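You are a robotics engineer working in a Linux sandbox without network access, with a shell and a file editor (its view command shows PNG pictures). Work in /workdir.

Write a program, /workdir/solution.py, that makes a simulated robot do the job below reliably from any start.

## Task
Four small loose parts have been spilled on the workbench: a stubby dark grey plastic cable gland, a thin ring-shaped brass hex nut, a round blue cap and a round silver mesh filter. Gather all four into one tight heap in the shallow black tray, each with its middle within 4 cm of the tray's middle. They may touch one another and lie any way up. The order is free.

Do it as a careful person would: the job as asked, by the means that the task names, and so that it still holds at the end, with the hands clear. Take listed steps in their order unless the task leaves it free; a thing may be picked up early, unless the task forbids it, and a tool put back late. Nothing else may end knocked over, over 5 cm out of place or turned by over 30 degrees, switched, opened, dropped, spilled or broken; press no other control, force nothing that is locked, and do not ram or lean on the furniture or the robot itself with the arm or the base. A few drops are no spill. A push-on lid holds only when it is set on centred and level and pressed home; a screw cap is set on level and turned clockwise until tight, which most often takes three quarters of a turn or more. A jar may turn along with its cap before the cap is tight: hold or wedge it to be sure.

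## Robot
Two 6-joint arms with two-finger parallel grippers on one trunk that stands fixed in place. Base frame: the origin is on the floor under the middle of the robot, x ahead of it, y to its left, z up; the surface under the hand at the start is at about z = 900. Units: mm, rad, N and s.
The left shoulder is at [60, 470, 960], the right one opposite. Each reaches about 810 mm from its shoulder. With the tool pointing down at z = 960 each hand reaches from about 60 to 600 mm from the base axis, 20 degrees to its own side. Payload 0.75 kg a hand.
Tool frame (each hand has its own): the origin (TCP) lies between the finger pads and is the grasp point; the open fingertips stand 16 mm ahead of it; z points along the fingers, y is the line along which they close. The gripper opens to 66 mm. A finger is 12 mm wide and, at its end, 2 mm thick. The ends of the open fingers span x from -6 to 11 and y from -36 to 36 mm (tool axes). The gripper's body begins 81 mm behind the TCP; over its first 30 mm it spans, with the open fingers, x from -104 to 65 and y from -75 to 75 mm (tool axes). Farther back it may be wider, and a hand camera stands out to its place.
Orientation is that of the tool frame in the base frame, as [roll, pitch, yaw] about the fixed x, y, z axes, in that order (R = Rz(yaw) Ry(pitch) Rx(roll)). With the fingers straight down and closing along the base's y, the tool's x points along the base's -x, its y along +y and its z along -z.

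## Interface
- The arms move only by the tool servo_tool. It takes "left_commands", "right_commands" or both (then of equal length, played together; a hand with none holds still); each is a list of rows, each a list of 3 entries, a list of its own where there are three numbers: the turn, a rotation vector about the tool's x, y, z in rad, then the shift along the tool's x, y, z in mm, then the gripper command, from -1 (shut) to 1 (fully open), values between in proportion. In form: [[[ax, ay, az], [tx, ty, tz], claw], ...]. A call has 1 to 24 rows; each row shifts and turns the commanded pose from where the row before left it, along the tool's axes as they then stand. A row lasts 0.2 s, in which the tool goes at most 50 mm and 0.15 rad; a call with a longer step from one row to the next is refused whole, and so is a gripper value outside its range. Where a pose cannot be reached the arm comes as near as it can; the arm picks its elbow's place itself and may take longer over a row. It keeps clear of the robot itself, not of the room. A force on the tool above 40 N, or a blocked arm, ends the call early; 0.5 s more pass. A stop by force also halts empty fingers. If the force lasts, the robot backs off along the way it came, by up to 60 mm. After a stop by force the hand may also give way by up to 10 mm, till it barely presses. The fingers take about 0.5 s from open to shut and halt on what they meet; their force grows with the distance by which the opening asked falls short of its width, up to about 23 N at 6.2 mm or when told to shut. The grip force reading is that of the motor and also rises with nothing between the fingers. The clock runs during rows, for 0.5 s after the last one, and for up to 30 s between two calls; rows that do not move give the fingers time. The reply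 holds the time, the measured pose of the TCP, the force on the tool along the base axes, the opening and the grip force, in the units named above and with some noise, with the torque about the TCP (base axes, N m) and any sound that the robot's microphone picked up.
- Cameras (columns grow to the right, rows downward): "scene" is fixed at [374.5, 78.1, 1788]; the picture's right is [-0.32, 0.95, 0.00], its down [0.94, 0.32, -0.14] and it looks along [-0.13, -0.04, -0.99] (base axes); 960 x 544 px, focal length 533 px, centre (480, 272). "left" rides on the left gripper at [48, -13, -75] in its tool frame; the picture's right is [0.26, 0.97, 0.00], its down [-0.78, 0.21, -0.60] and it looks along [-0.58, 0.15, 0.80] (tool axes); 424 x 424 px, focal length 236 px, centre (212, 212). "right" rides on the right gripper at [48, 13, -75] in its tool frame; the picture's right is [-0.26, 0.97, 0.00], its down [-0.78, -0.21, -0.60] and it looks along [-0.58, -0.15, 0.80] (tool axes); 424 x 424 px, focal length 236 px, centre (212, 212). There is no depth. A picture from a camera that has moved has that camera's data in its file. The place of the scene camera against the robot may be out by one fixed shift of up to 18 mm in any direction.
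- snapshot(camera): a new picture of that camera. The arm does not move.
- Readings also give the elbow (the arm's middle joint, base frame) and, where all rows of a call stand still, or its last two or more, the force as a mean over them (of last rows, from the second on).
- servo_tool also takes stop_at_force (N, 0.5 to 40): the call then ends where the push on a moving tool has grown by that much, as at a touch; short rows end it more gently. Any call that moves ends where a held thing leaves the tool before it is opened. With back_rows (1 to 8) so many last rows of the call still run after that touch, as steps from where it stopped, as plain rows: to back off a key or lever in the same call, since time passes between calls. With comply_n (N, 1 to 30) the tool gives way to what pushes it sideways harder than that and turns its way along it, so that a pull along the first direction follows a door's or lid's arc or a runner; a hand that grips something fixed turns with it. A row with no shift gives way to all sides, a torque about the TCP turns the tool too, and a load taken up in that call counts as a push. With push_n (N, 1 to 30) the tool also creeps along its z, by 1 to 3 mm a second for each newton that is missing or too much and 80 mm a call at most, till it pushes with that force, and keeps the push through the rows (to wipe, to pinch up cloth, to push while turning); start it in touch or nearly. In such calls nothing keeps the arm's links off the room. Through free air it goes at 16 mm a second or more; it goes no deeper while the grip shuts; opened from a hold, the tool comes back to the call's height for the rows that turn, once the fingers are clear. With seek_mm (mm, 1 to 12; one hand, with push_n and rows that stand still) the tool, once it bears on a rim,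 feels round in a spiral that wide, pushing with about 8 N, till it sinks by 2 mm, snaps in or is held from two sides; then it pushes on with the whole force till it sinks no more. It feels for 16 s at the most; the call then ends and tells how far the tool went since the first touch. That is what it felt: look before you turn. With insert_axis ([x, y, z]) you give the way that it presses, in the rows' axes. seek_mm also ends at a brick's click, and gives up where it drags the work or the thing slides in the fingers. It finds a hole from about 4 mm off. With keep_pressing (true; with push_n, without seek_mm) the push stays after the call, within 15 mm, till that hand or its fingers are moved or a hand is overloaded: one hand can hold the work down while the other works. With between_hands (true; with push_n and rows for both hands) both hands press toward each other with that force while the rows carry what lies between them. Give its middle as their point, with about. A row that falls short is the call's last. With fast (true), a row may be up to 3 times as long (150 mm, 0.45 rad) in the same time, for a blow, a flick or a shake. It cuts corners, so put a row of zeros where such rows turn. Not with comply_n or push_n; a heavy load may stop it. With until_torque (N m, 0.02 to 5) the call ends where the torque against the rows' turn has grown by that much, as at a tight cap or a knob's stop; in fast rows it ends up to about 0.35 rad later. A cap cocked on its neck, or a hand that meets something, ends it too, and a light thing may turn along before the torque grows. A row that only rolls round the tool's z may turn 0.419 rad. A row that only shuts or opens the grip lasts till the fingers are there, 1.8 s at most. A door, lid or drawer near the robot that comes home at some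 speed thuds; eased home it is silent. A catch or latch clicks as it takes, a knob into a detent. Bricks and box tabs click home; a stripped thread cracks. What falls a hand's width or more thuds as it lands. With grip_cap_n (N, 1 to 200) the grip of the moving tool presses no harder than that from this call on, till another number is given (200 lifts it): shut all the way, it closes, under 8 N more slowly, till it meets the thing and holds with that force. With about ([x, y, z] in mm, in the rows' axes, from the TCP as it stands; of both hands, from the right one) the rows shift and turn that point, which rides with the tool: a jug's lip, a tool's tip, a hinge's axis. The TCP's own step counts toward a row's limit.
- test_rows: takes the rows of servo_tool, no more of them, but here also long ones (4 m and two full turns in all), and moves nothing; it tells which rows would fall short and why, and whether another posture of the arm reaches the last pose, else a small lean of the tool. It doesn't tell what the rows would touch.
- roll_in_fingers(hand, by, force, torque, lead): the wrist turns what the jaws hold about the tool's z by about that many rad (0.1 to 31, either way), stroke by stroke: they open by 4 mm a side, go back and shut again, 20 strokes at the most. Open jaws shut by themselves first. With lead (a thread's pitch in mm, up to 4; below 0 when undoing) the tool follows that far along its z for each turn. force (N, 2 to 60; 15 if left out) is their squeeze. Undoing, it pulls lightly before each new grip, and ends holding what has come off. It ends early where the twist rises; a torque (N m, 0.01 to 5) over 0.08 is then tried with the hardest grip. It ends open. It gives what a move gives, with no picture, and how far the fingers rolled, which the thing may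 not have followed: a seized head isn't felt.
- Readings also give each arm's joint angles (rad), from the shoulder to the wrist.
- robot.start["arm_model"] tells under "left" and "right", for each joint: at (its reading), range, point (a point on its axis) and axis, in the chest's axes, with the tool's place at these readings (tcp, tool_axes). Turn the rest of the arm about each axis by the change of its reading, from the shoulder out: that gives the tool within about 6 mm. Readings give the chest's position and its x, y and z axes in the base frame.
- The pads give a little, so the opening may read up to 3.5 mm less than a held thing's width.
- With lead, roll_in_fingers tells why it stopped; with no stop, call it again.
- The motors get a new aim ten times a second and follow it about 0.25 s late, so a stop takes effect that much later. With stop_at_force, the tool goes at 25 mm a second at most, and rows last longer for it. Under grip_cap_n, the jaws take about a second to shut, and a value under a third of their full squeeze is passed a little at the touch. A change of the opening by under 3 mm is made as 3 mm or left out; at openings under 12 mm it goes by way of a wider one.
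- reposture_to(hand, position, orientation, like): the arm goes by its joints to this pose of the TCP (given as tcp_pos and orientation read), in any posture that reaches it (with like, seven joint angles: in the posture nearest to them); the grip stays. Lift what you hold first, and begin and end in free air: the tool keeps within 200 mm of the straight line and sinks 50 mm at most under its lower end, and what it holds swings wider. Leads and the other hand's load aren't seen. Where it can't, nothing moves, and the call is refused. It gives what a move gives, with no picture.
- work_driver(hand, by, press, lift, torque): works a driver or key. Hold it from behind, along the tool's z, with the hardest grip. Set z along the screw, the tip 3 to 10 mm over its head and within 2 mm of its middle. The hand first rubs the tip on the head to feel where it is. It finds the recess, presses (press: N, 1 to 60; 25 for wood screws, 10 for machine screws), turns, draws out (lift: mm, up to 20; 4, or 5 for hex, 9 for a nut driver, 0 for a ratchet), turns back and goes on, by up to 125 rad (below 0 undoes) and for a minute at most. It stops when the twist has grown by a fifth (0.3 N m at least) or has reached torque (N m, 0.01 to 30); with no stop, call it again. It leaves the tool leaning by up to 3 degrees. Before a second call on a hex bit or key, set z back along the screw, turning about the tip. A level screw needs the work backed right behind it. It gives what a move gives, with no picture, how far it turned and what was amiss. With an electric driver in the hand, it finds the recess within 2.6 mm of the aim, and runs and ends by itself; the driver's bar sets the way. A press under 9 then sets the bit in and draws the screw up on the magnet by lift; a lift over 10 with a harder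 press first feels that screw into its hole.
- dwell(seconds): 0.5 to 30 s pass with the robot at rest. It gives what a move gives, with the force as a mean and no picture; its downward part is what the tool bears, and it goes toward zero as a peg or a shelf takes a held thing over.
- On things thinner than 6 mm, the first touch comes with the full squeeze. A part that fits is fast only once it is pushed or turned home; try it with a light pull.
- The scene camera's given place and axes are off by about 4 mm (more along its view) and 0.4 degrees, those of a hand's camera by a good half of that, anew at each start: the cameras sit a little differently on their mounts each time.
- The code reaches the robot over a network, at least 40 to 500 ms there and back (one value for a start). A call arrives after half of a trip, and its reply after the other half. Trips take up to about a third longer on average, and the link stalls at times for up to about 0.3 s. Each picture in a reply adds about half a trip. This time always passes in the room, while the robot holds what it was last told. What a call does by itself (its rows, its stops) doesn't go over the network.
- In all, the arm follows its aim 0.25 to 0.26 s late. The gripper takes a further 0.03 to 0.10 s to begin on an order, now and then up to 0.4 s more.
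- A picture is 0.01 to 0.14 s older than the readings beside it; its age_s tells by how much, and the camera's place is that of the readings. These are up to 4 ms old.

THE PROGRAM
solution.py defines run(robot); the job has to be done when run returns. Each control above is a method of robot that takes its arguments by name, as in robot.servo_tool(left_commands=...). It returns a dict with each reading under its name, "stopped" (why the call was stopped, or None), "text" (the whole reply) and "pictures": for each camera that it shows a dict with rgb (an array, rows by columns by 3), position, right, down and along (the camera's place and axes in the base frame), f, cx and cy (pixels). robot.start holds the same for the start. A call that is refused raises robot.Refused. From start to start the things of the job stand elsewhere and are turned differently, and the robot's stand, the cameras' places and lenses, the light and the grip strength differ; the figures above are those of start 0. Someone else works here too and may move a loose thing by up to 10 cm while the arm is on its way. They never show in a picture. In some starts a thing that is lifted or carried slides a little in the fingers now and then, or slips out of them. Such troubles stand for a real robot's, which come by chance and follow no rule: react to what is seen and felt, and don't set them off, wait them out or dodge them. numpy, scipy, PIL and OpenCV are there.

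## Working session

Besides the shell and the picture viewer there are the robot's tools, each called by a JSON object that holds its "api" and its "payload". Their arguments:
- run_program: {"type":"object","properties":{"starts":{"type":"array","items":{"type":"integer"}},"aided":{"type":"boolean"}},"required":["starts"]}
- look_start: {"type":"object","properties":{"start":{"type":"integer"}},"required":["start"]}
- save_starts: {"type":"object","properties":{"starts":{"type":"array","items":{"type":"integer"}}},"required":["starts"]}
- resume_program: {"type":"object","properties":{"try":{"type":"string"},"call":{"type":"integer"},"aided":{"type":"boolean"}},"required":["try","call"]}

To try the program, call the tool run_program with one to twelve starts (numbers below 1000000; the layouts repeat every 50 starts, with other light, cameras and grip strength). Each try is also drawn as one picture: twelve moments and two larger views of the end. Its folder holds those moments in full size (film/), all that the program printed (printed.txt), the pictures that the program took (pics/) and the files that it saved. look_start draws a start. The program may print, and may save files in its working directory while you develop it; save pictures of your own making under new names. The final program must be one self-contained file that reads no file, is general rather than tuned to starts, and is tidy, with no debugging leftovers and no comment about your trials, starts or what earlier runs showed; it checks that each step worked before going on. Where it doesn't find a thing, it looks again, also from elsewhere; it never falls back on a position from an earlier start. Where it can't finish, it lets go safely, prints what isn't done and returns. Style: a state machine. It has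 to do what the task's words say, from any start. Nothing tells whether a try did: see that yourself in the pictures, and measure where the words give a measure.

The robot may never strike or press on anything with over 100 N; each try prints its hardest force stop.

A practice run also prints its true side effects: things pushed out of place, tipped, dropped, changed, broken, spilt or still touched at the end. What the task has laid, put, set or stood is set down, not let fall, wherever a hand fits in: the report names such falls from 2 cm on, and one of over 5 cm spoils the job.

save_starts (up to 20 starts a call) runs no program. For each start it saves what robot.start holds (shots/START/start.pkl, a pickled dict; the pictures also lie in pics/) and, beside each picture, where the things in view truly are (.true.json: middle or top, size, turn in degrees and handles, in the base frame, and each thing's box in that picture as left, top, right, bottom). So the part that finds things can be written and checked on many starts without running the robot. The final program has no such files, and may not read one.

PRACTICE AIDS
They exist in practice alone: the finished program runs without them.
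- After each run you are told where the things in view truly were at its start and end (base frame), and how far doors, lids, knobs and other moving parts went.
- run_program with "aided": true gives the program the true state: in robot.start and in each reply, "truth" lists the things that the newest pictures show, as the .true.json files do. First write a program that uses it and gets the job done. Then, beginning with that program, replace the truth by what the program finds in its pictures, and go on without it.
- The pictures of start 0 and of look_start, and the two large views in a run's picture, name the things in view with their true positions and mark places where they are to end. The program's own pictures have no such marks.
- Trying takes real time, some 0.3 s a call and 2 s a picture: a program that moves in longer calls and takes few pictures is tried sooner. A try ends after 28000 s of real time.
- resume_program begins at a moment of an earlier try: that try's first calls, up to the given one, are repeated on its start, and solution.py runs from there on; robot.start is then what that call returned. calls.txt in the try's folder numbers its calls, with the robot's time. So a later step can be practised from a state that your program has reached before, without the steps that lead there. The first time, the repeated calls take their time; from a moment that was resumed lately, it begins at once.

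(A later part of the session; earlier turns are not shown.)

View /tmp/a.png

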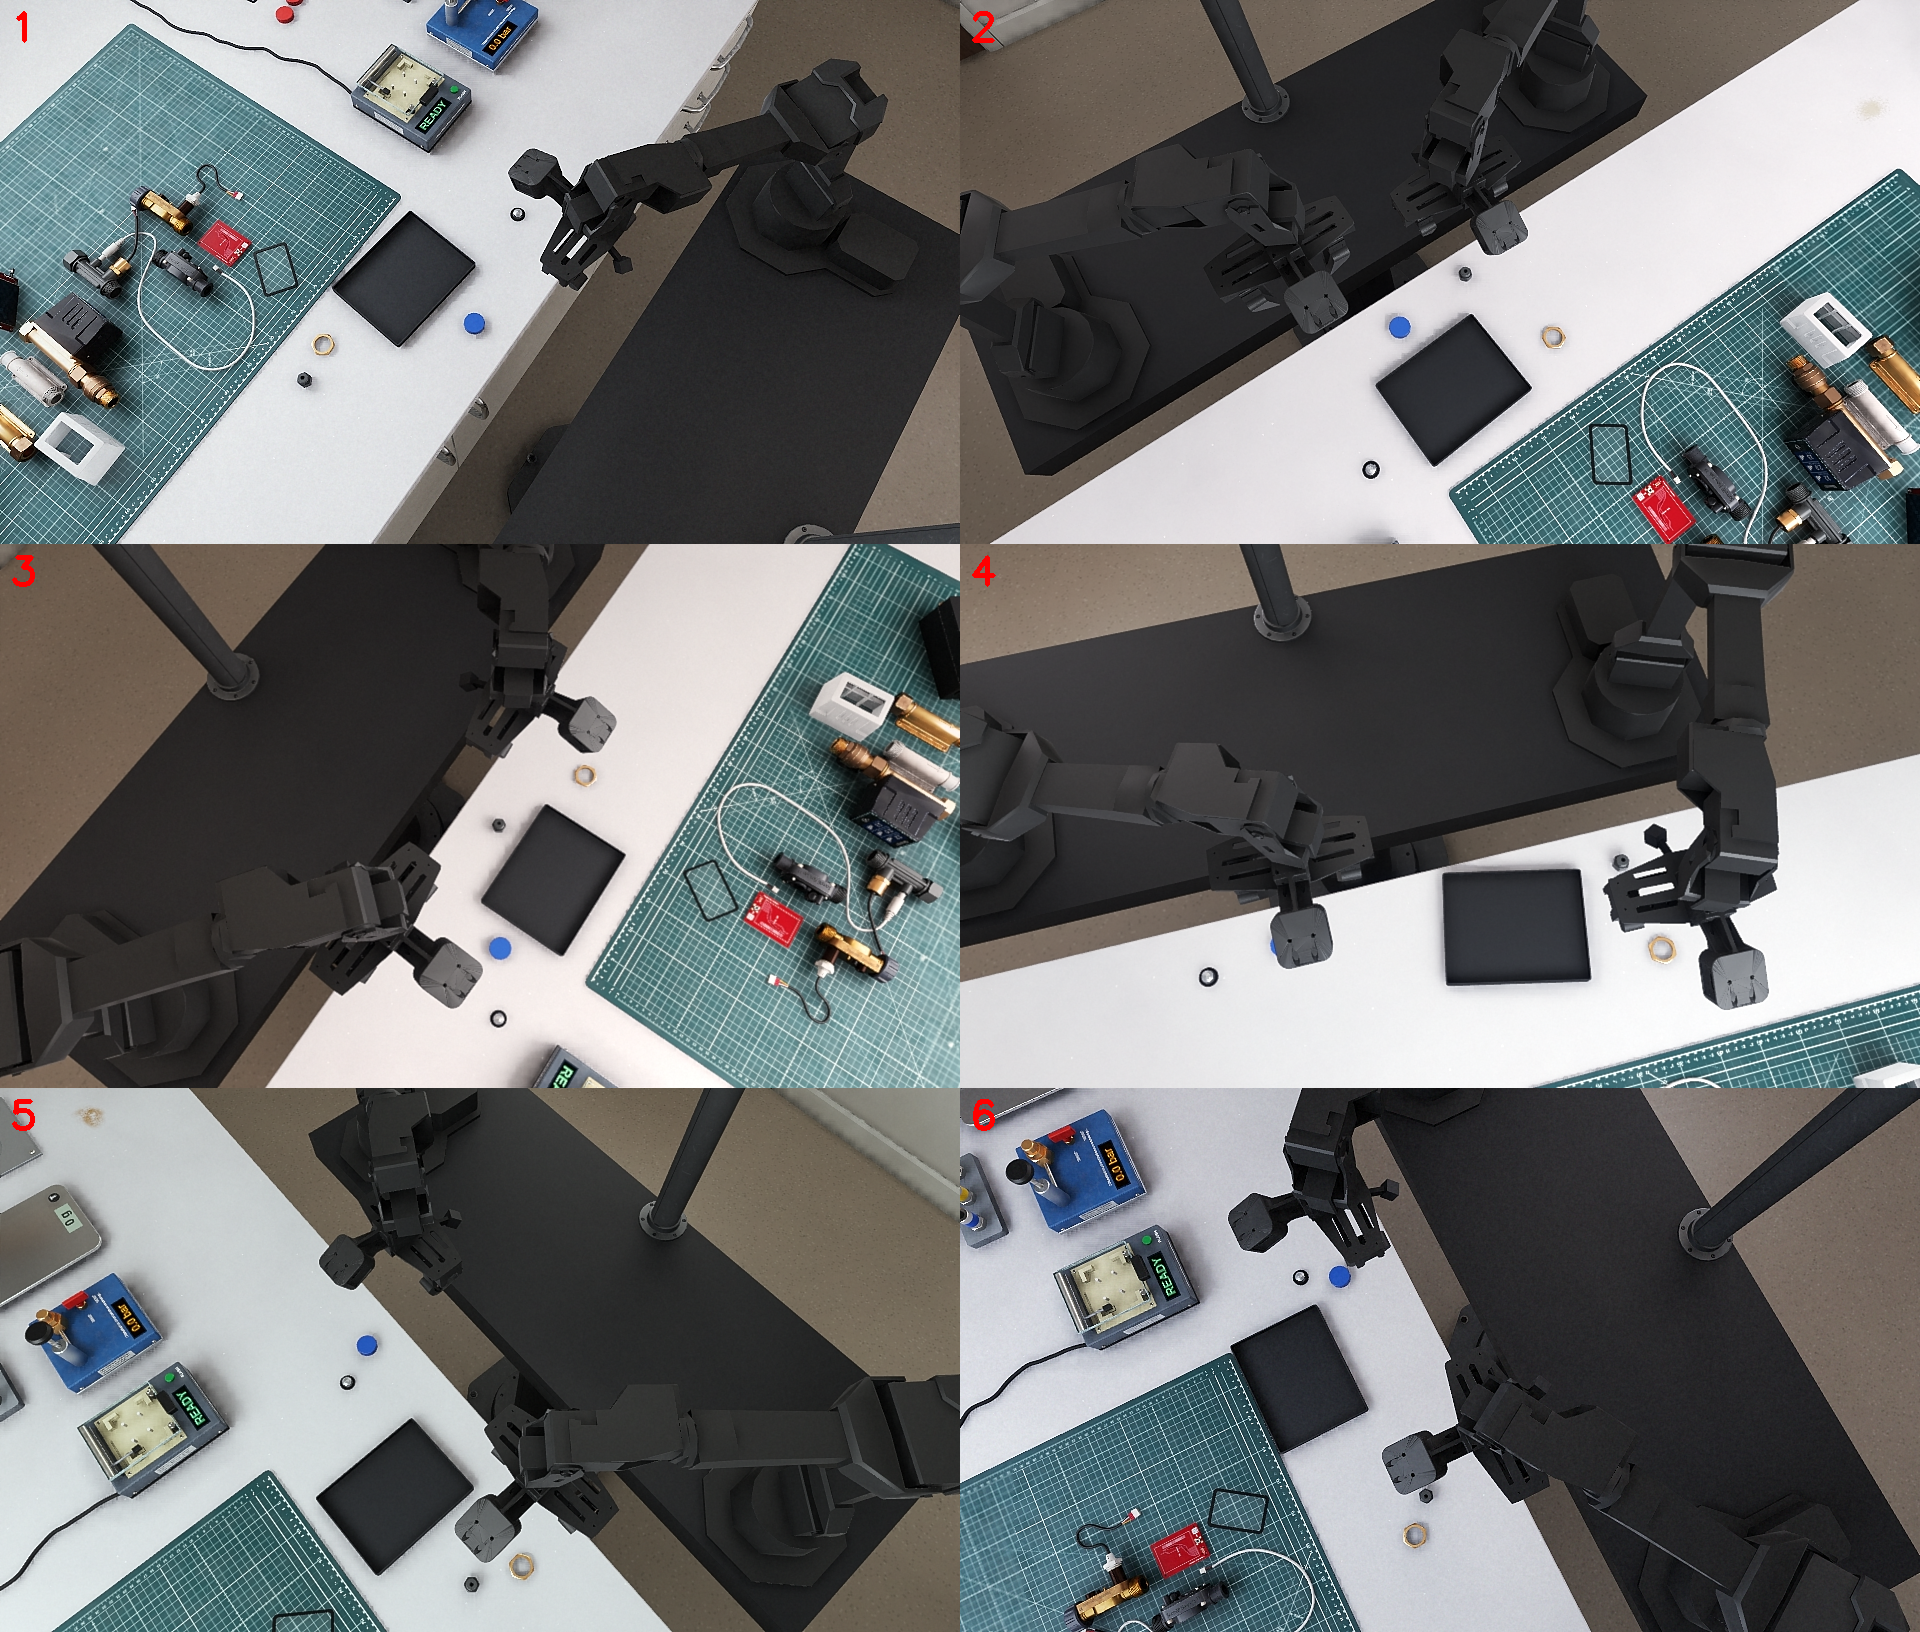

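View /tmp/b.png

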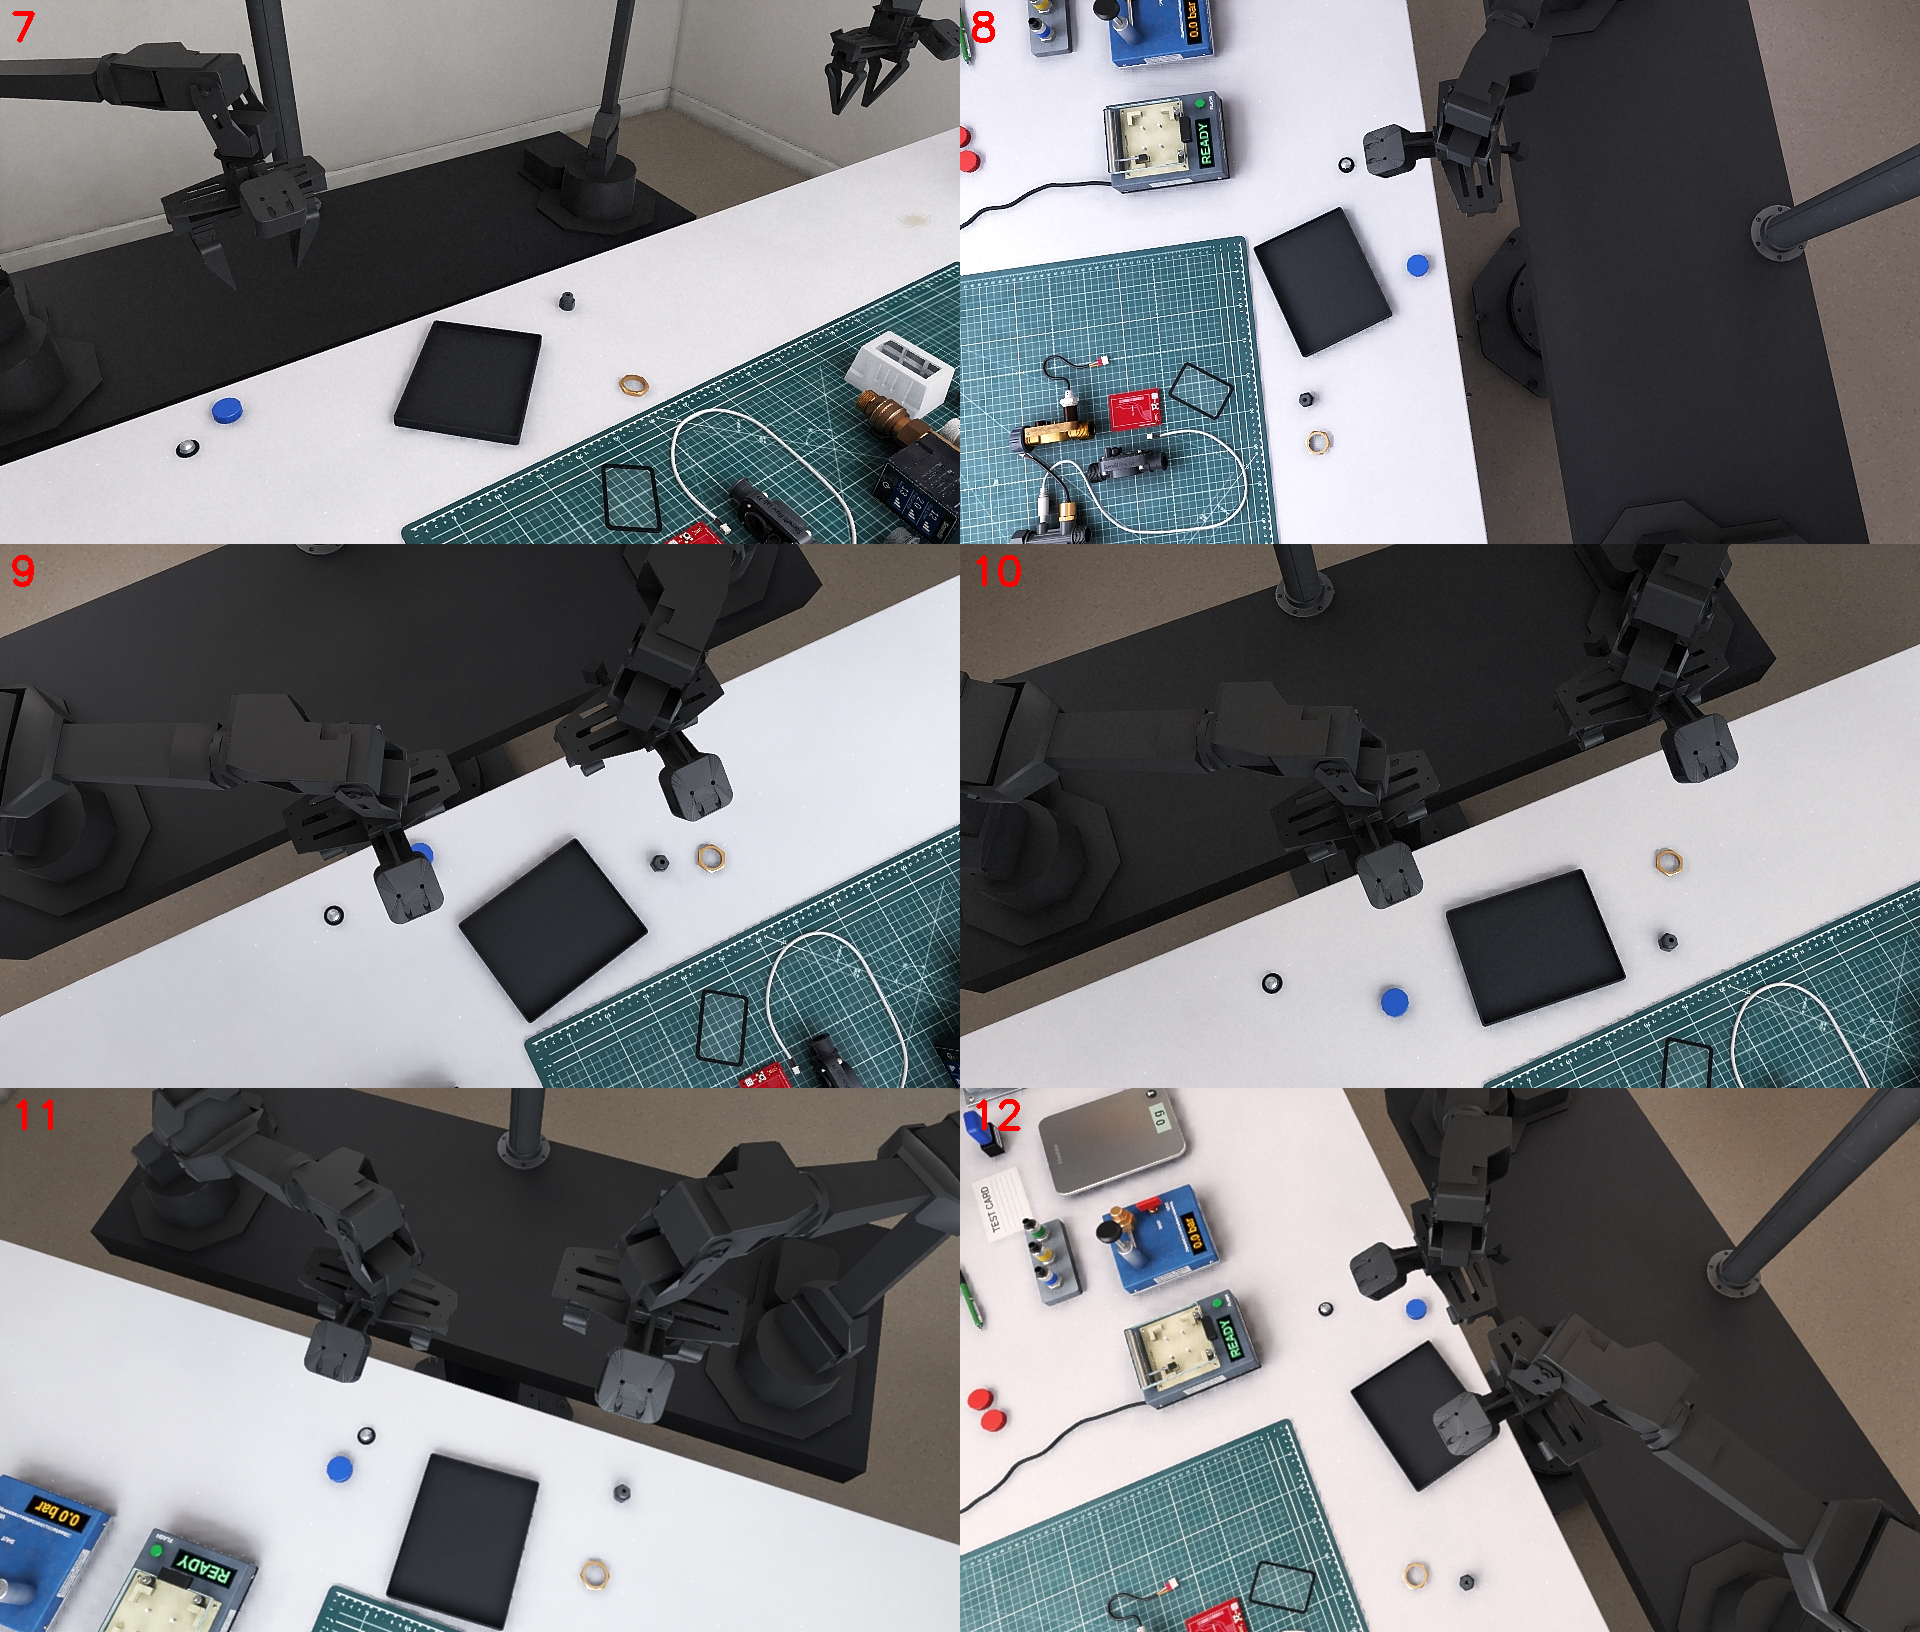

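```bash
cd /workdir; python3 - <<'E'
import pickle, json, numpy as np, cv2
from PIL import Image
ims=[]
for i in [2,3,4,9,12,13]:
    s=pickle.load(open(f'shots/{i}/start.pkl','rb'))
    ims.append(np.vstack([s['pictures']['left']['rgb'],s['pictures']['right']['rgb']]))
Image.fromarray(np.hstack(ims[:4])).save('/tmp/a.png')
rows=[]
for name in ['brass back nut','cable gland','thread cap','mesh filter']:
    r=[]
    for i in range(30):
        s=pickle.load(open(f'shots/{i}/start.pkl','rb'))
        t=json.load(open(f'shots/{i}/pics/000_scene.true.json'))['things']
        b=[x['box'] for x in t if x['name']==name and 'box' in x]
        if not b: r.append(np.zeros((120,120,3),np.uint8)); continue
        b=b[0]; c=((b[0]+b[2])/2,(b[1]+b[3])/2)
        r.append(cv2.resize(cv2.getRectSubPix(s['pictures']['scene']['rgb'],(40,40),c),(120,120),interpolation=cv2.INTER_CUBIC))
    rows+= [np.hstack(r[:15]),np.hstack(r[15:])]
Image.fromarray(np.vstack(rows)).save('/tmp/b.png')
E
cat shots/2/pics/000_left.true.json
```

```text
{"time_s": 0.0, "things": [{"name": "brass back nut", "centre": [455.0, 149.0, 903.0], "size": [31.0, 36.0, 6.0], "yaw": -37.0, "tilt": 0, "foot_top_z": [900.0, 906.0], "box": [212, 234, 236, 252]}, {"name": "antistatic tray", "top": [433.0, -15.0, 902.0], "size": [168.0, 132.0], "yaw": -87.0}, {"name": "cable gland", "centre": [301.0, 97.0, 910.0], "size": [19.0, 22.0, 20.0], "yaw": -168.0, "tilt": 0, "foot_top_z": [900.0, 920.0], "box": [200, 123, 221, 146]}, {"name": "thread cap", "centre": [316.0, -31.0, 905.0], "size": [31.0, 30.0, 11.0], "yaw": -26.0, "tilt": 0, "foot_top_z": [900.0, 911.0], "box": [64, 105, 101, 140]}, {"name": "mesh filter", "centre": [462.0, -171.0, 905.0], "size": [24.0, 24.0, 11.0], "yaw": 132.0, "tilt": 0, "foot_top_z": [900.0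, 911.0]}, {"name": "antistatic tray", "centre": [433.0, -15.0, 906.0], "size": [176.0, 140.0, 12.0], "yaw": -87.0, "tilt": 0, "foot_top_z": [900.0, 912.0], "box": [14, 154, 177, 260]}, {"name": "display lens", "centre": [628.0, 112.0, 904.0], "size": [80.0, 54.0, 2.0], "yaw": 145.0, "tilt": 0, "foot_top_z": [903.0, 905.0], "box": [160, 291, 208, 318]}, {"name": "flash button", "centre": [577.0, -293.0, 943.0], "handles": [[577.0, -293.0, 945.0]], "moves": "slides", "axis": [0.0, 0.0, -1.0], "now": -0.0, "shut_open": [0.0, 2.0]}, {"name": "programmer lid", "centre": [650.0, -250.0, 959.0], "handles": [[593.0, -250.0, 960.0]], "moves": "turns", "axis": [0.0, 1.0, 0.0], "pivot": [704.0, -250.0, 956.0], "now": -0.0, "shut_open": [0.0, 105.0]}, {"name": "board programmer", "centre": [635.0, -250.0, 927.0], "size": [124.0, 160.0, 55.0], "yaw": -90.0, "tilt": 0, "foot_top_z": [900.0, 955.0]}]}
```

View /tmp/a.png

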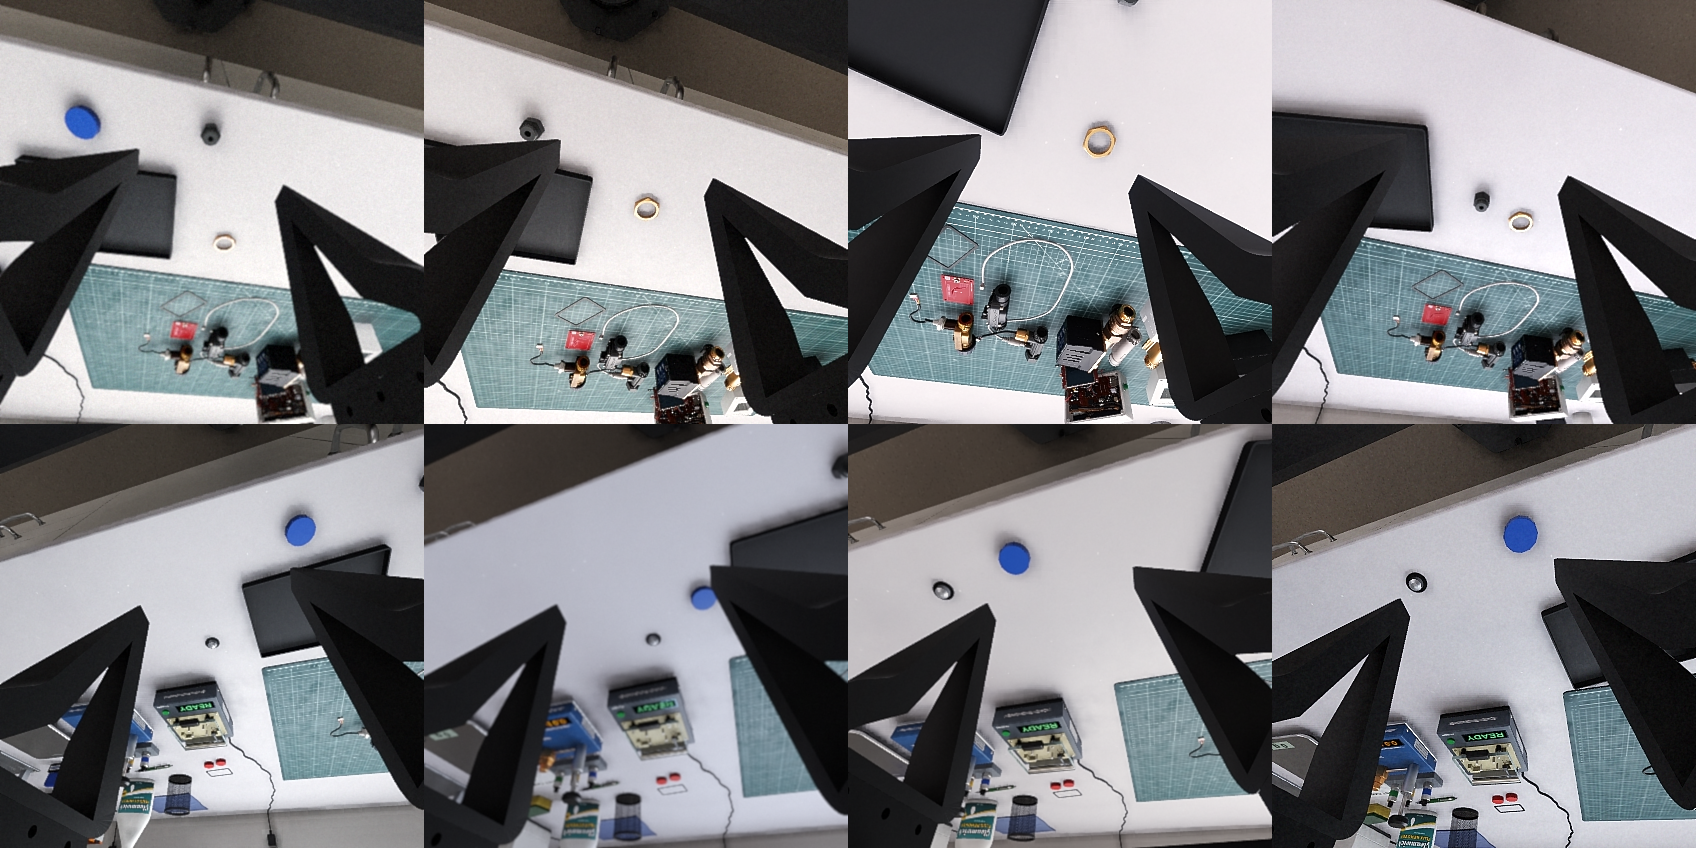

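View /tmp/b.png

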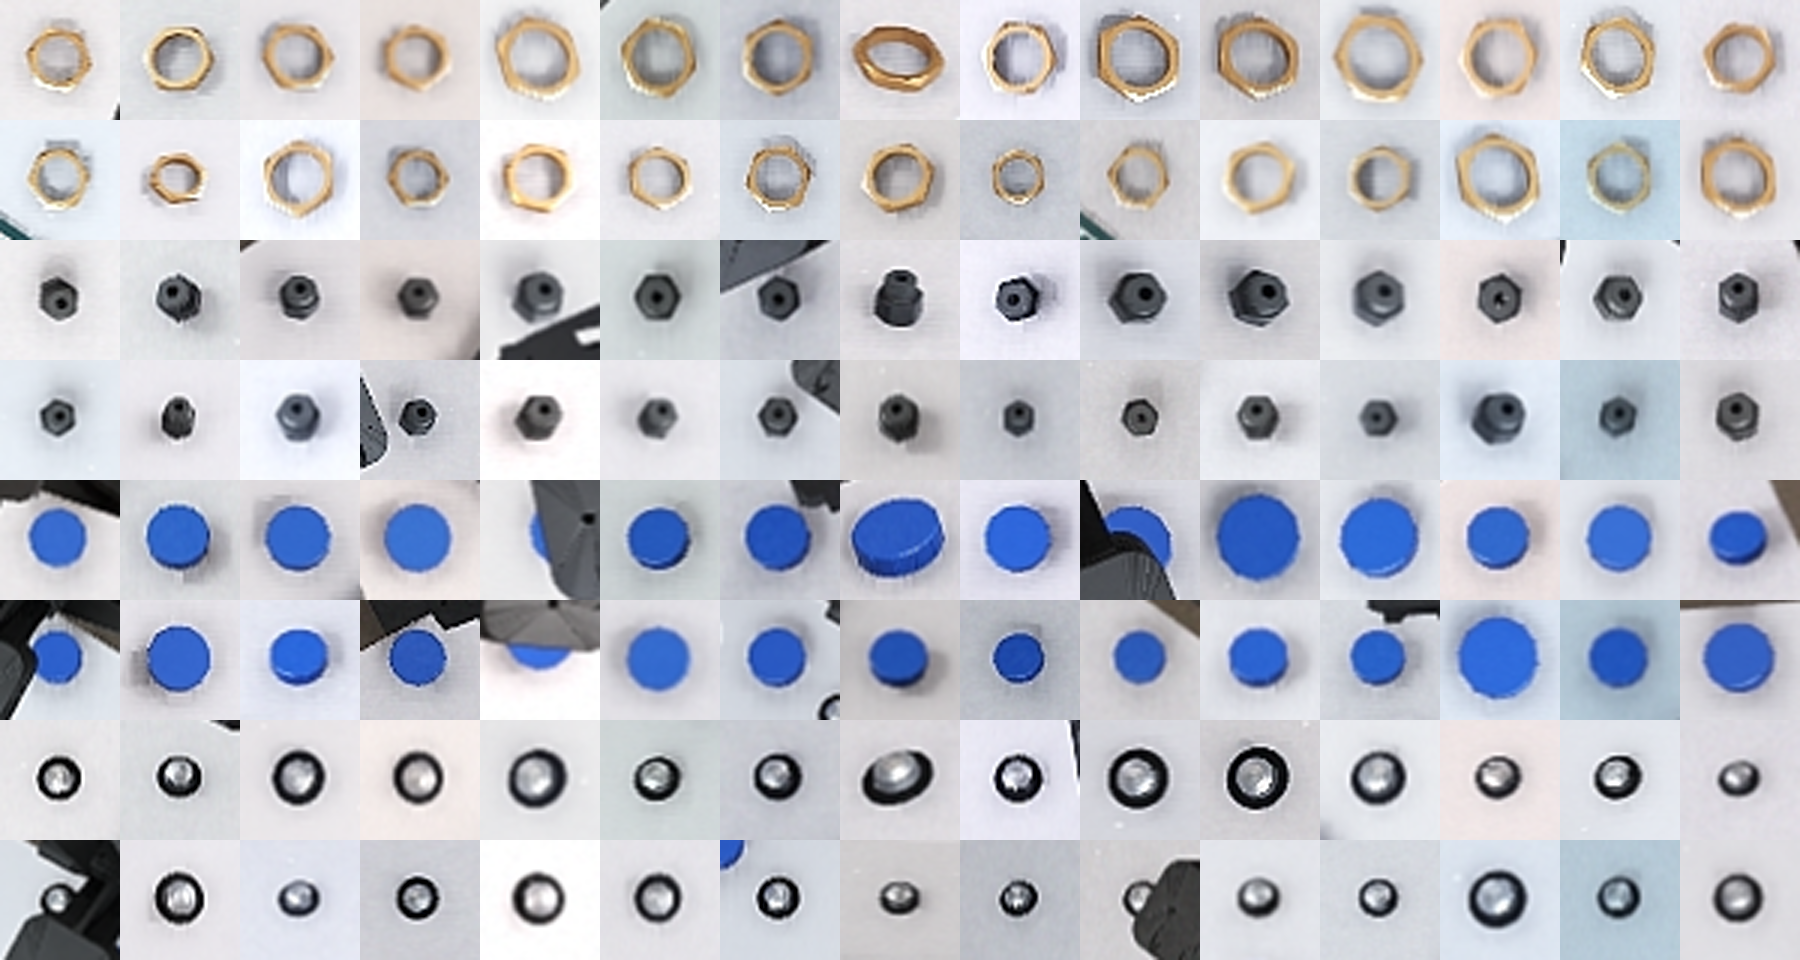

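```bash
cd /workdir; cat > solution.py <<'E'
import numpy as np, pickle, time
from scipy.spatial.transform import Rotation as Rot
LOG=[]
DOWN=np.diag([-1.,1,-1])
def pose(r,h): return np.array(r[h+'_tcp_pos']), Rot.from_euler('xyz',r[h+'_orientation']).as_matrix()
def run(robot):
    r=robot.start
    cmd={h:pose(r,h) for h in('left','right')}
    grip={'left':1,'right':1}
    T={x['name']:x for x in r['truth'] if 'centre' in x} if isinstance(r['truth'],list) else None
    print(type(r['truth']), T and list(T))
    def rows(h,p,R,g,n=None,still=0):
        p0,R0=cmd[h]
        rv=Rot.from_matrix(R0.T@R).as_rotvec()
        if n is None: n=int(max(1,np.ceil(np.linalg.norm(p-p0)/35),np.ceil(np.linalg.norm(rv)/.12)))
        out=[];Rc=R0
        for i in range(n):
            out.append([list(map(float,rv/n)),list(map(float,Rc.T@(p-p0)/n)),g])
            Rc=Rc@Rot.from_rotvec(rv/n).as_matrix()
        out+=[[[0,0,0],[0,0,0],g]]*still
        cmd[h]=(np.array(p,float),R)
        return out
    def go(h,p,R=DOWN,g=1,n=None,still=0,tag='',**k):
        r=robot.servo_tool(**{h+'_commands':rows(h,np.array(p,float),R,g,n,still)},**k)
        q,Q=pose(r,h)
        print(tag,h,'t',r['clock'],'cmd',np.round(p,1),'err',np.round(q-p,1),'rot',np.round(np.degrees(Rot.from_matrix(Q@R.T).as_rotvec()),2),'F',r[h+'_ft_force'],'M',r[h+'_moment'],'w',r[h+'_gripper_width'],r[h+'_finger_force'],r['stopped'],list(r['pictures']))
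        LOG.append((tag,h,p,R,r))
        return r
    def snap(c,tag=''):
        r=robot.snapshot(camera=c); LOG.append((tag,c,None,None,r)); return r
    r=go('left',[300,500,1100]); print(r['text'])
    go('right',[300,-450,1100])
    r=snap('scene'); print(r['text'], r.keys())
    for h,name in(('right','mesh filter'),('left','brass back nut')):
        c=np.array(T[name]['centre'])
        go(h,[c[0],c[1],1020]); snap(h)
        go(h,[c[0],c[1],1020],n=1,still=3)
        go(h,[c[0],c[1],970]); snap(h)
        go(h,[c[0],c[1],945]); snap(h)
        for z in range(940,895,-4):
            r=go(h,[c[0],c[1],z],n=1,still=2,tag='down')
        snap(h);snap('scene')
        go(h,[c[0],c[1],912],n=1,still=2,tag='up')
        go(h,[c[0],c[1],912],g=-1,n=1,still=3,tag='shut');snap(h)
        go(h,[c[0],c[1],1000],g=-1,tag='lift');snap(h)
        go(h,[c[0],c[1],900],g=-1,tag='set',stop_at_force=5);snap(h)
        cmd[h]=pose(LOG[-1][-1],h)
        go(h,cmd[h][0],cmd[h][1],g=1,n=1,still=2,tag='open')
        go(h,[c[0],c[1],1050],g=1,tag='lift')
        go(h,[300,450 if h=='left' else -450,1100])
    pickle.dump(LOG,open('log.pkl','wb'))
E
```

```text
(no output)
```

{"api": "run_program", "payload": {"starts": [0], "aided": true}}

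```text
start 0: the program crashed; ended at 48 s after 31 calls; force stops 0; side effects: none; picture: runs/003_start0/film.png
truly, at the start (base frame, mm): brass back nut middle [353.0, 208.0, 903.0], turned -172.0 degrees; antistatic tray top [437.0, 72.0, 902.0], turned 174.0 degrees; cable gland middle [488.0, 226.0, 910.0], turned 105.0 degrees; thread cap middle [283.0, 2.0, 905.0], turned 159.0 degrees; mesh filter middle [434.0, -52.0, 905.0], turned 91.0 degrees; antistatic tray middle [437.0, 72.0, 906.0], turned 174.0 degrees; flash button middle [577.0, -193.0, 943.0], slid to -0.0 (shut 0.0, open 2.0); programmer lid middle [649.0, -150.0, 959.0], turned to -0.0 degrees (shut 0.0, open 105.0); board programmer middle [635.0, -150.0, 927.0], turned -90.0 degrees; display lens middle [628.0, 212.0, 904.0], turned 145.0 degrees
truly, at the end (base frame, mm): brass back nut middle [353.0, 208.0, 903.0], turned -172.0 degrees; antistatic tray top [437.0, 72.0, 902.0], turned 174.0 degrees; cable gland middle [488.0, 226.0, 910.0], turned 105.0 degrees; thread cap middle [283.0, 2.0, 905.0], turned 159.0 degrees; mesh filter middle [437.0, -62.0, 905.0], turned 114.0 degrees; antistatic tray middle [437.0, 72.0, 906.0], turned 174.0 degrees; flash button middle [577.0, -193.0, 943.0], slid to -0.0 (shut 0.0, open 2.0); board programmer middle [635.0, -150.0, 927.0], turned -90.0 degrees; programmer lid middle [649.0, -150.0, 959.0], turned to -0.0 degrees (shut 0.0, open 105.0); hand pump plunger middle [666.0, -310.0, 1022.0], slid to -0.0 (shut 0.0, open 35.0); air proof tester middle [630.0, -350.0, 942.0], turned -90.0 degrees; display lens middle [628.0, 212.0, 904.0], turned 145.0 degrees; red vent tap middle [622.0, -392.0, 953.0], turned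 to 90.0 degrees (shut 0.0, open 90.0); brass port plug middle [666.0, -384.0, 960.0], turned -90.0 degrees; printed meter cover middle [665.0, 573.0, 928.0], turned 2.0 degrees; four-pin plug middle [767.0, 151.0, 905.0], turned 20.0 degrees
truly, parts that move: flash button slides from 0 (shut) to 2 (open) mm: -0 at the start, -0 to -0 on the way, -0 at the end; programmer lid turns from 0 (shut) to 105 (open) degrees: -0 at the start, -0 to -0 on the way, -0 at the end; red vent tap turns from 0 (shut) to 90 (open) degrees: 90 at the start, 90 to 90 on the way, 90 at the end; bench scale tare button slides from 0 (shut) to 2 (open) mm: -0 at the start, -0 to -0 on the way, -0 at the end; hand pump plunger slides from 0 (shut) to 35 (open) mm: -0 at the start, -0 to -0 on the way, -0 at the end
 cmd [434. -52. 924.] err [ -7.9 -19.3  -6.6] rot [-0.72  1.09  0.04] F [19.8, 20.0, 4.6] M [-0.3, 0.29, 0.02] w 65.8 0.0 None []
down right t 26.9 cmd [434. -52. 920.] err [ -7.6 -18.9  -2.7] rot [-0.49  0.92  0.1 ] F [17.1, 17.1, 5.8] M [-0.27, 0.28, 0.04] w 65.5 0.1 None []
down right t 28.5 cmd [434. -52. 916.] err [ -7.7 -18.9   1.1] rot [-0.21  0.69  0.09] F [15.2, 16.4, 8.8] M [-0.23, 0.36, 0.11] w 65.3 0.1 None []
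down right t 30.1 cmd [434. -52. 912.] err [ -7.7 -18.6   4.8] rot [-0.09  0.63  0.21] F [14.0, 13.8, 11.0] M [-0.17, 0.42, 0.17] w 64.9 0.1 None []
down right t 31.7 cmd [434. -52. 908.] err [ -7.6 -18.4   8.7] rot [0.15 0.4  0.32] F [11.4, 11.1, 12.9] M [-0.13, 0.44, 0.18] w 64.6 0.0 None []
down right t 33.3 cmd [434. -52. 904.] err [ -7.2 -18.1  12.6] rot [ 0.61 -0.12 -0.09] F [10.9, 11.7, 15.4] M [-0.84, 0.53, -0.03] w 66.0 0.0 None []
down right t 35.0 cmd [434. -52. 900.] err [ -7.2 -18.1  16.8] rot [ 0.78 -0.29 -0.2 ] F [9.8, 10.4, 19.0] M [-0.9, 0.55, -0.06] w 66.0 0.1 None []
down right t 36.6 cmd [434. -52. 896.] err [ -7.2 -18.2  20.8] rot [ 0.89 -0.52 -0.2 ] F [8.8, 9.1, 19.6] M [-1.0, 0.6, -0.04] w 66.0 0.0 None []
up right t 39.7 cmd [434. -52. 912.] err [ -7.7 -18.2   7.9] rot [ 0.49 -0.12 -0.21] F [-17.7, -19.0, -4.4] M [0.28, -0.36, -0.05] w 66.0 0.0 None []
shut right t 41.9 cmd [434. -52. 912.] err [ -7.8 -17.8   7.8] rot [ 0.61 -0.12 -0.21] F [-3.6, -3.3, 3.1] M [-0.24, 0.25, 0.02] w 0.0 18.8 None []
lift right t 44.3 cmd [ 434.  -52. 1000.] err [ -9.  -18.4   7.6] rot [ 0.78 -0.29 -0.2 ] F [-19.1, -21.7, -9.4] M [0.23, -0.18, 0.03] w 0.0 18.3 None []
set right t 46.5 cmd [434. -52. 900.] err [ -9.8 -18.6 111.9] rot [ 0.78 -0.29 -0.2 ] F [-18.1, -20.5, -10.6] M [0.33, -0.25, -0.02] w 0.0 18.4 stopped in row 1 (right hand): the force on the tool changed by as much as was asked; the commanded pose now lies on the row's line, as far along as the tool got []
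Traceback (most recent call last):
  File "solution.py", line 47, in run
    cmd[h]=pose(LOG[-1][-1],h)
           ~~~~^^^^^^^^^^^^^^^
  File "solution.py", line 5, in pose
    def pose(r,h): return np.array(r[h+'_tcp_pos']), Rot.from_euler('xyz',r[h+'_orientation']).as_matrix()
                                   ~^^^^^^^^^^^^^^
KeyError: 'right_tcp_pos'
```

```bash
cd /workdir; ls runs/003_start0 runs/003_start0/*/; head -c 6000 runs/003_start0/printed.txt; head -20 runs/003_start0/calls.txt | cut -c1-200
```

```text
runs/003_start0:
calls.txt
film
film.png
pics
printed.txt
solution.py

runs/003_start0/film/:
00_0s.png
01_6s.png
02_6s.png
03_13s.png
04_19s.png
05_25s.png
06_25s.png
07_32s.png
08_37s.png
09_38s.png
10_44s.png
11_48s.png

runs/003_start0/pics/:
000_left.json
000_left.png
000_right.json
000_right.png
000_scene.json
000_scene.png
004_scene.json
004_scene.png
006_right.json
006_right.png
010_right.json
010_right.png
012_right.json
012_right.png
028_right.json
028_right.png
030_scene.json
030_scene.png
033_right.json
033_right.png
036_right.json
036_right.png
038_right.json
038_right.png
<class 'list'> ['brass back nut', 'cable gland', 'thread cap', 'mesh filter', 'antistatic tray', 'flash button', 'programmer lid', 'board programmer', 'display lens']
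 left t 2.6 cmd [ 300  500 1100] err [ 0.1 -1.6  0.2] rot [-0.78  0.4   0.09] F [5.5, 0.6, 4.8] M [0.01, 0.36, 0.02] w 66.0 0.1 None []
clock: 2.6
left_tcp_pos: [300.1, 498.4, 1100.2]
left_orientation: [-3.128, -0.007, -3.14]
left_ft_force: [5.5, 0.6, 4.8]
left_moment: [0.01, 0.36, 0.02]
left_gripper_width: 66.0
left_finger_force: 0.1
left_joint angles: [-0.127, -0.374, 0.0, 1.813, 0.012, 1.71, -0.126]
left_elbow: [6.9, 463.0, 1261.1]
right_tcp_pos: [282.0, -68.3, 1070.3]
right_orientation: [-3.131, -0.005, -3.141]
right_ft_force: [3.6, 7.3, 3.9]
right_moment: [-0.17, 0.09, 0.0]
right_gripper_width: 66.0
right_finger_force: 0.0
right_joint angles: [1.066, 0.379, 0.0, 1.014, 0.0, 1.761, 1.065]
right_elbow: [139.9, -324.0, 1216.9]
left joints allow a turn about the tool's z of: [2.793, -3.142]
chest position: [0.1, 0.0, 960.0]
chest axes: [[1.0, 0.0, 0.0], [0.0, 1.0, 0.0], [0.0, 0.0, 1.0]]
 right t 5.8 cmd [ 300 -450 1100] err [ 4.3  4.2 -4.8] rot [0.66 0.52 0.09] F [12.3, 1.2, 5.6] M [-0.02, -0.43, -0.07] w 66.0 0.1 None []
taken dict_keys(['stopped', 'text', 'taken', 'truth', 'pictures'])
 right t 10.4 cmd [ 434.  -52. 1020.] err [ -3.6 -19.2   7.7] rot [ 0.61 -0.29  0.09] F [-12.2, -14.1, -7.1] M [0.38, -0.24, 0.07] w 66.0 0.0 None []
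 right t 13.0 cmd [ 434.  -52. 1020.] err [ -3.5 -18.9   7.8] rot [ 0.61 -0.29  0.09] F [-9.9, -11.2, -3.4] M [0.34, -0.19, 0.08] w 66.0 0.0 None []
 right t 14.4 cmd [434. -52. 970.] err [ -5.7 -18.4 -11.7] rot [-1.06  1.32 -0.02] F [23.3, 24.4, 4.4] M [-0.16, 0.26, 0.07] w 66.0 0.1 None []
 right t 16.4 cmd [434. -52. 945.] err [ -6.2 -18.5 -10.5] rot [-1.01  1.32 -0.02] F [20.2, 21.2, 3.0] M [-0.29, 0.18, 0.02] w 66.0 0.1 None []
down right t 18.7 cmd [434. -52. 940.] err [ -7.2 -19.2 -11.8] rot [-1.12  1.38 -0.02] F [21.9, 23.6, 3.7] M [-0.41, 0.23, 0.04] w 66.0 0.1 None []
down right t 20.4 cmd [434. -52. 936.] err [ -7.3 -19.2 -10.4] rot [-1.01  1.32 -0.02] F [20.1, 22.0, 2.5] M [-0.39, 0.21, 0.01] w 66.0 0.1 None []
down right t 22.0 cmd [434. -52. 932.] err [ -7.7 -19.4  -9.4] rot [-1.01  1.32 -0.02] F [18.7, 21.4, 1.8] M [-0.38, 0.28, 0.02] w 66.0 0.1 None []
down right t 23.6 cmd [434. -52. 928.] err [ -7.8 -19.3  -9.2] rot [-0.89  1.2   0.03] F [19.3, 20.4, 1.9] M [-0.39, 0.25, 0.05] w 66.0 0.1 None []
down right t 25.2 cmd [434. -52. 924.] err [ -7.9 -19.3  -6.6] rot [-0.72  1.09  0.04] F [19.8, 20.0, 4.6] M [-0.3, 0.29, 0.02] w 65.8 0.0 None []
down right t 26.9 cmd [434. -52. 920.] err [ -7.6 -18.9  -2.7] rot [-0.49  0.92  0.1 ] F [17.1, 17.1, 5.8] M [-0.27, 0.28, 0.04] w 65.5 0.1 None []
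down right t 28.5 cmd [434. -52. 916.] err [ -7.7 -18.9   1.1] rot [-0.21  0.69  0.09] F [15.2, 16.4, 8.8] M [-0.23, 0.36, 0.11] w 65.3 0.1 None []
down right t 30.1 cmd [434. -52. 912.] err [ -7.7 -18.6   4.8] rot [-0.09  0.63  0.21] F [14.0, 13.8, 11.0] M [-0.17, 0.42, 0.17] w 64.9 0.1 None []
down right t 31.7 cmd [434. -52. 908.] err [ -7.6 -18.4   8.7] rot [0.15 0.4  0.32] F [11.4, 11.1, 12.9] M [-0.13, 0.44, 0.18] w 64.6 0.0 None []
down right t 33.3 cmd [434. -52. 904.] err [ -7.2 -18.1  12.6] rot [ 0.61 -0.12 -0.09] F [10.9, 11.7, 15.4] M [-0.84, 0.53, -0.03] w 66.0 0.0 None []
down right t 35.0 cmd [434. -52. 900.] err [ -7.2 -18.1  16.8] rot [ 0.78 -0.29 -0.2 ] F [9.8, 10.4, 19.0] M [-0.9, 0.55, -0.06] w 66.0 0.1 None []
down right t 36.6 cmd [434. -52. 896.] err [ -7.2 -18.2  20.8] rot [ 0.89 -0.52 -0.2 ] F [8.8, 9.1, 19.6] M [-1.0, 0.6, -0.04] w 66.0 0.0 None []
up right t 39.7 cmd [434. -52. 912.] err [ -7.7 -18.2   7.9] rot [ 0.49 -0.12 -0.21] F [-17.7, -19.0, -4.4] M [0.28, -0.36, -0.05] w 66.0 0.0 None []
shut right t 41.9 cmd [434. -52. 912.] err [ -7.8 -17.8   7.8] rot [ 0.61 -0.12 -0.21] F [-3.6, -3.3, 3.1] M [-0.24, 0.25, 0.02] w 0.0 18.8 None []
lift right t 44.3 cmd [ 434.  -52. 1000.] err [ -9.  -18.4   7.6] rot [ 0.78 -0.29 -0.2 ] F [-19.1, -21.7, -9.4] M [0.23, -0.18, 0.03] w 0.0 18.3 None []
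set right t 46.5 cmd [434. -52. 900.] err [ -9.8 -18.6 111.9] rot [ 0.78 -0.29 -0.2 ] F [-18.1, -20.5, -10.6] M [0.33, -0.25, -0.02] w 0.0 18.4 stopped in row 1 (right hand): the force on the tool changed by as much as was asked; the commanded pose now lies on the row's line, as far along as the tool got []
Traceback (most recent call last):
  File "solution.py", line 47, in run
    cmd[h]=pose(LOG[-1][-1],h)
           ~~~~^^^^^^^^^^^^^^^
  File "solution.py", line 5, in pose
    def pose(r,h): return np.array(r[h+'_tcp_pos']), Rot.from_euler('xyz',r[h+'_orientation']).as_matrix()
                                   ~^^^^^^^^^^^^^^
KeyError: 'right_tcp_pos'
1 2.6 s servo_tool
2 5.8 s servo_tool
3 6.3 s snapshot
4 10.4 s servo_tool
5 10.9 s snapshot
6 13.0 s servo_tool
7 14.4 s servo_tool
8 14.9 s snapshot
9 16.4 s servo_tool
10 16.9 s snapshot
11 18.7 s servo_tool
12 20.4 s servo_tool
13 22.0 s servo_tool
14 23.6 s servo_tool
15 25.2 s servo_tool
16 26.9 s servo_tool
17 28.5 s servo_tool
18 30.1 s servo_tool
19 31.7 s servo_tool
20 33.3 s servo_tool
```

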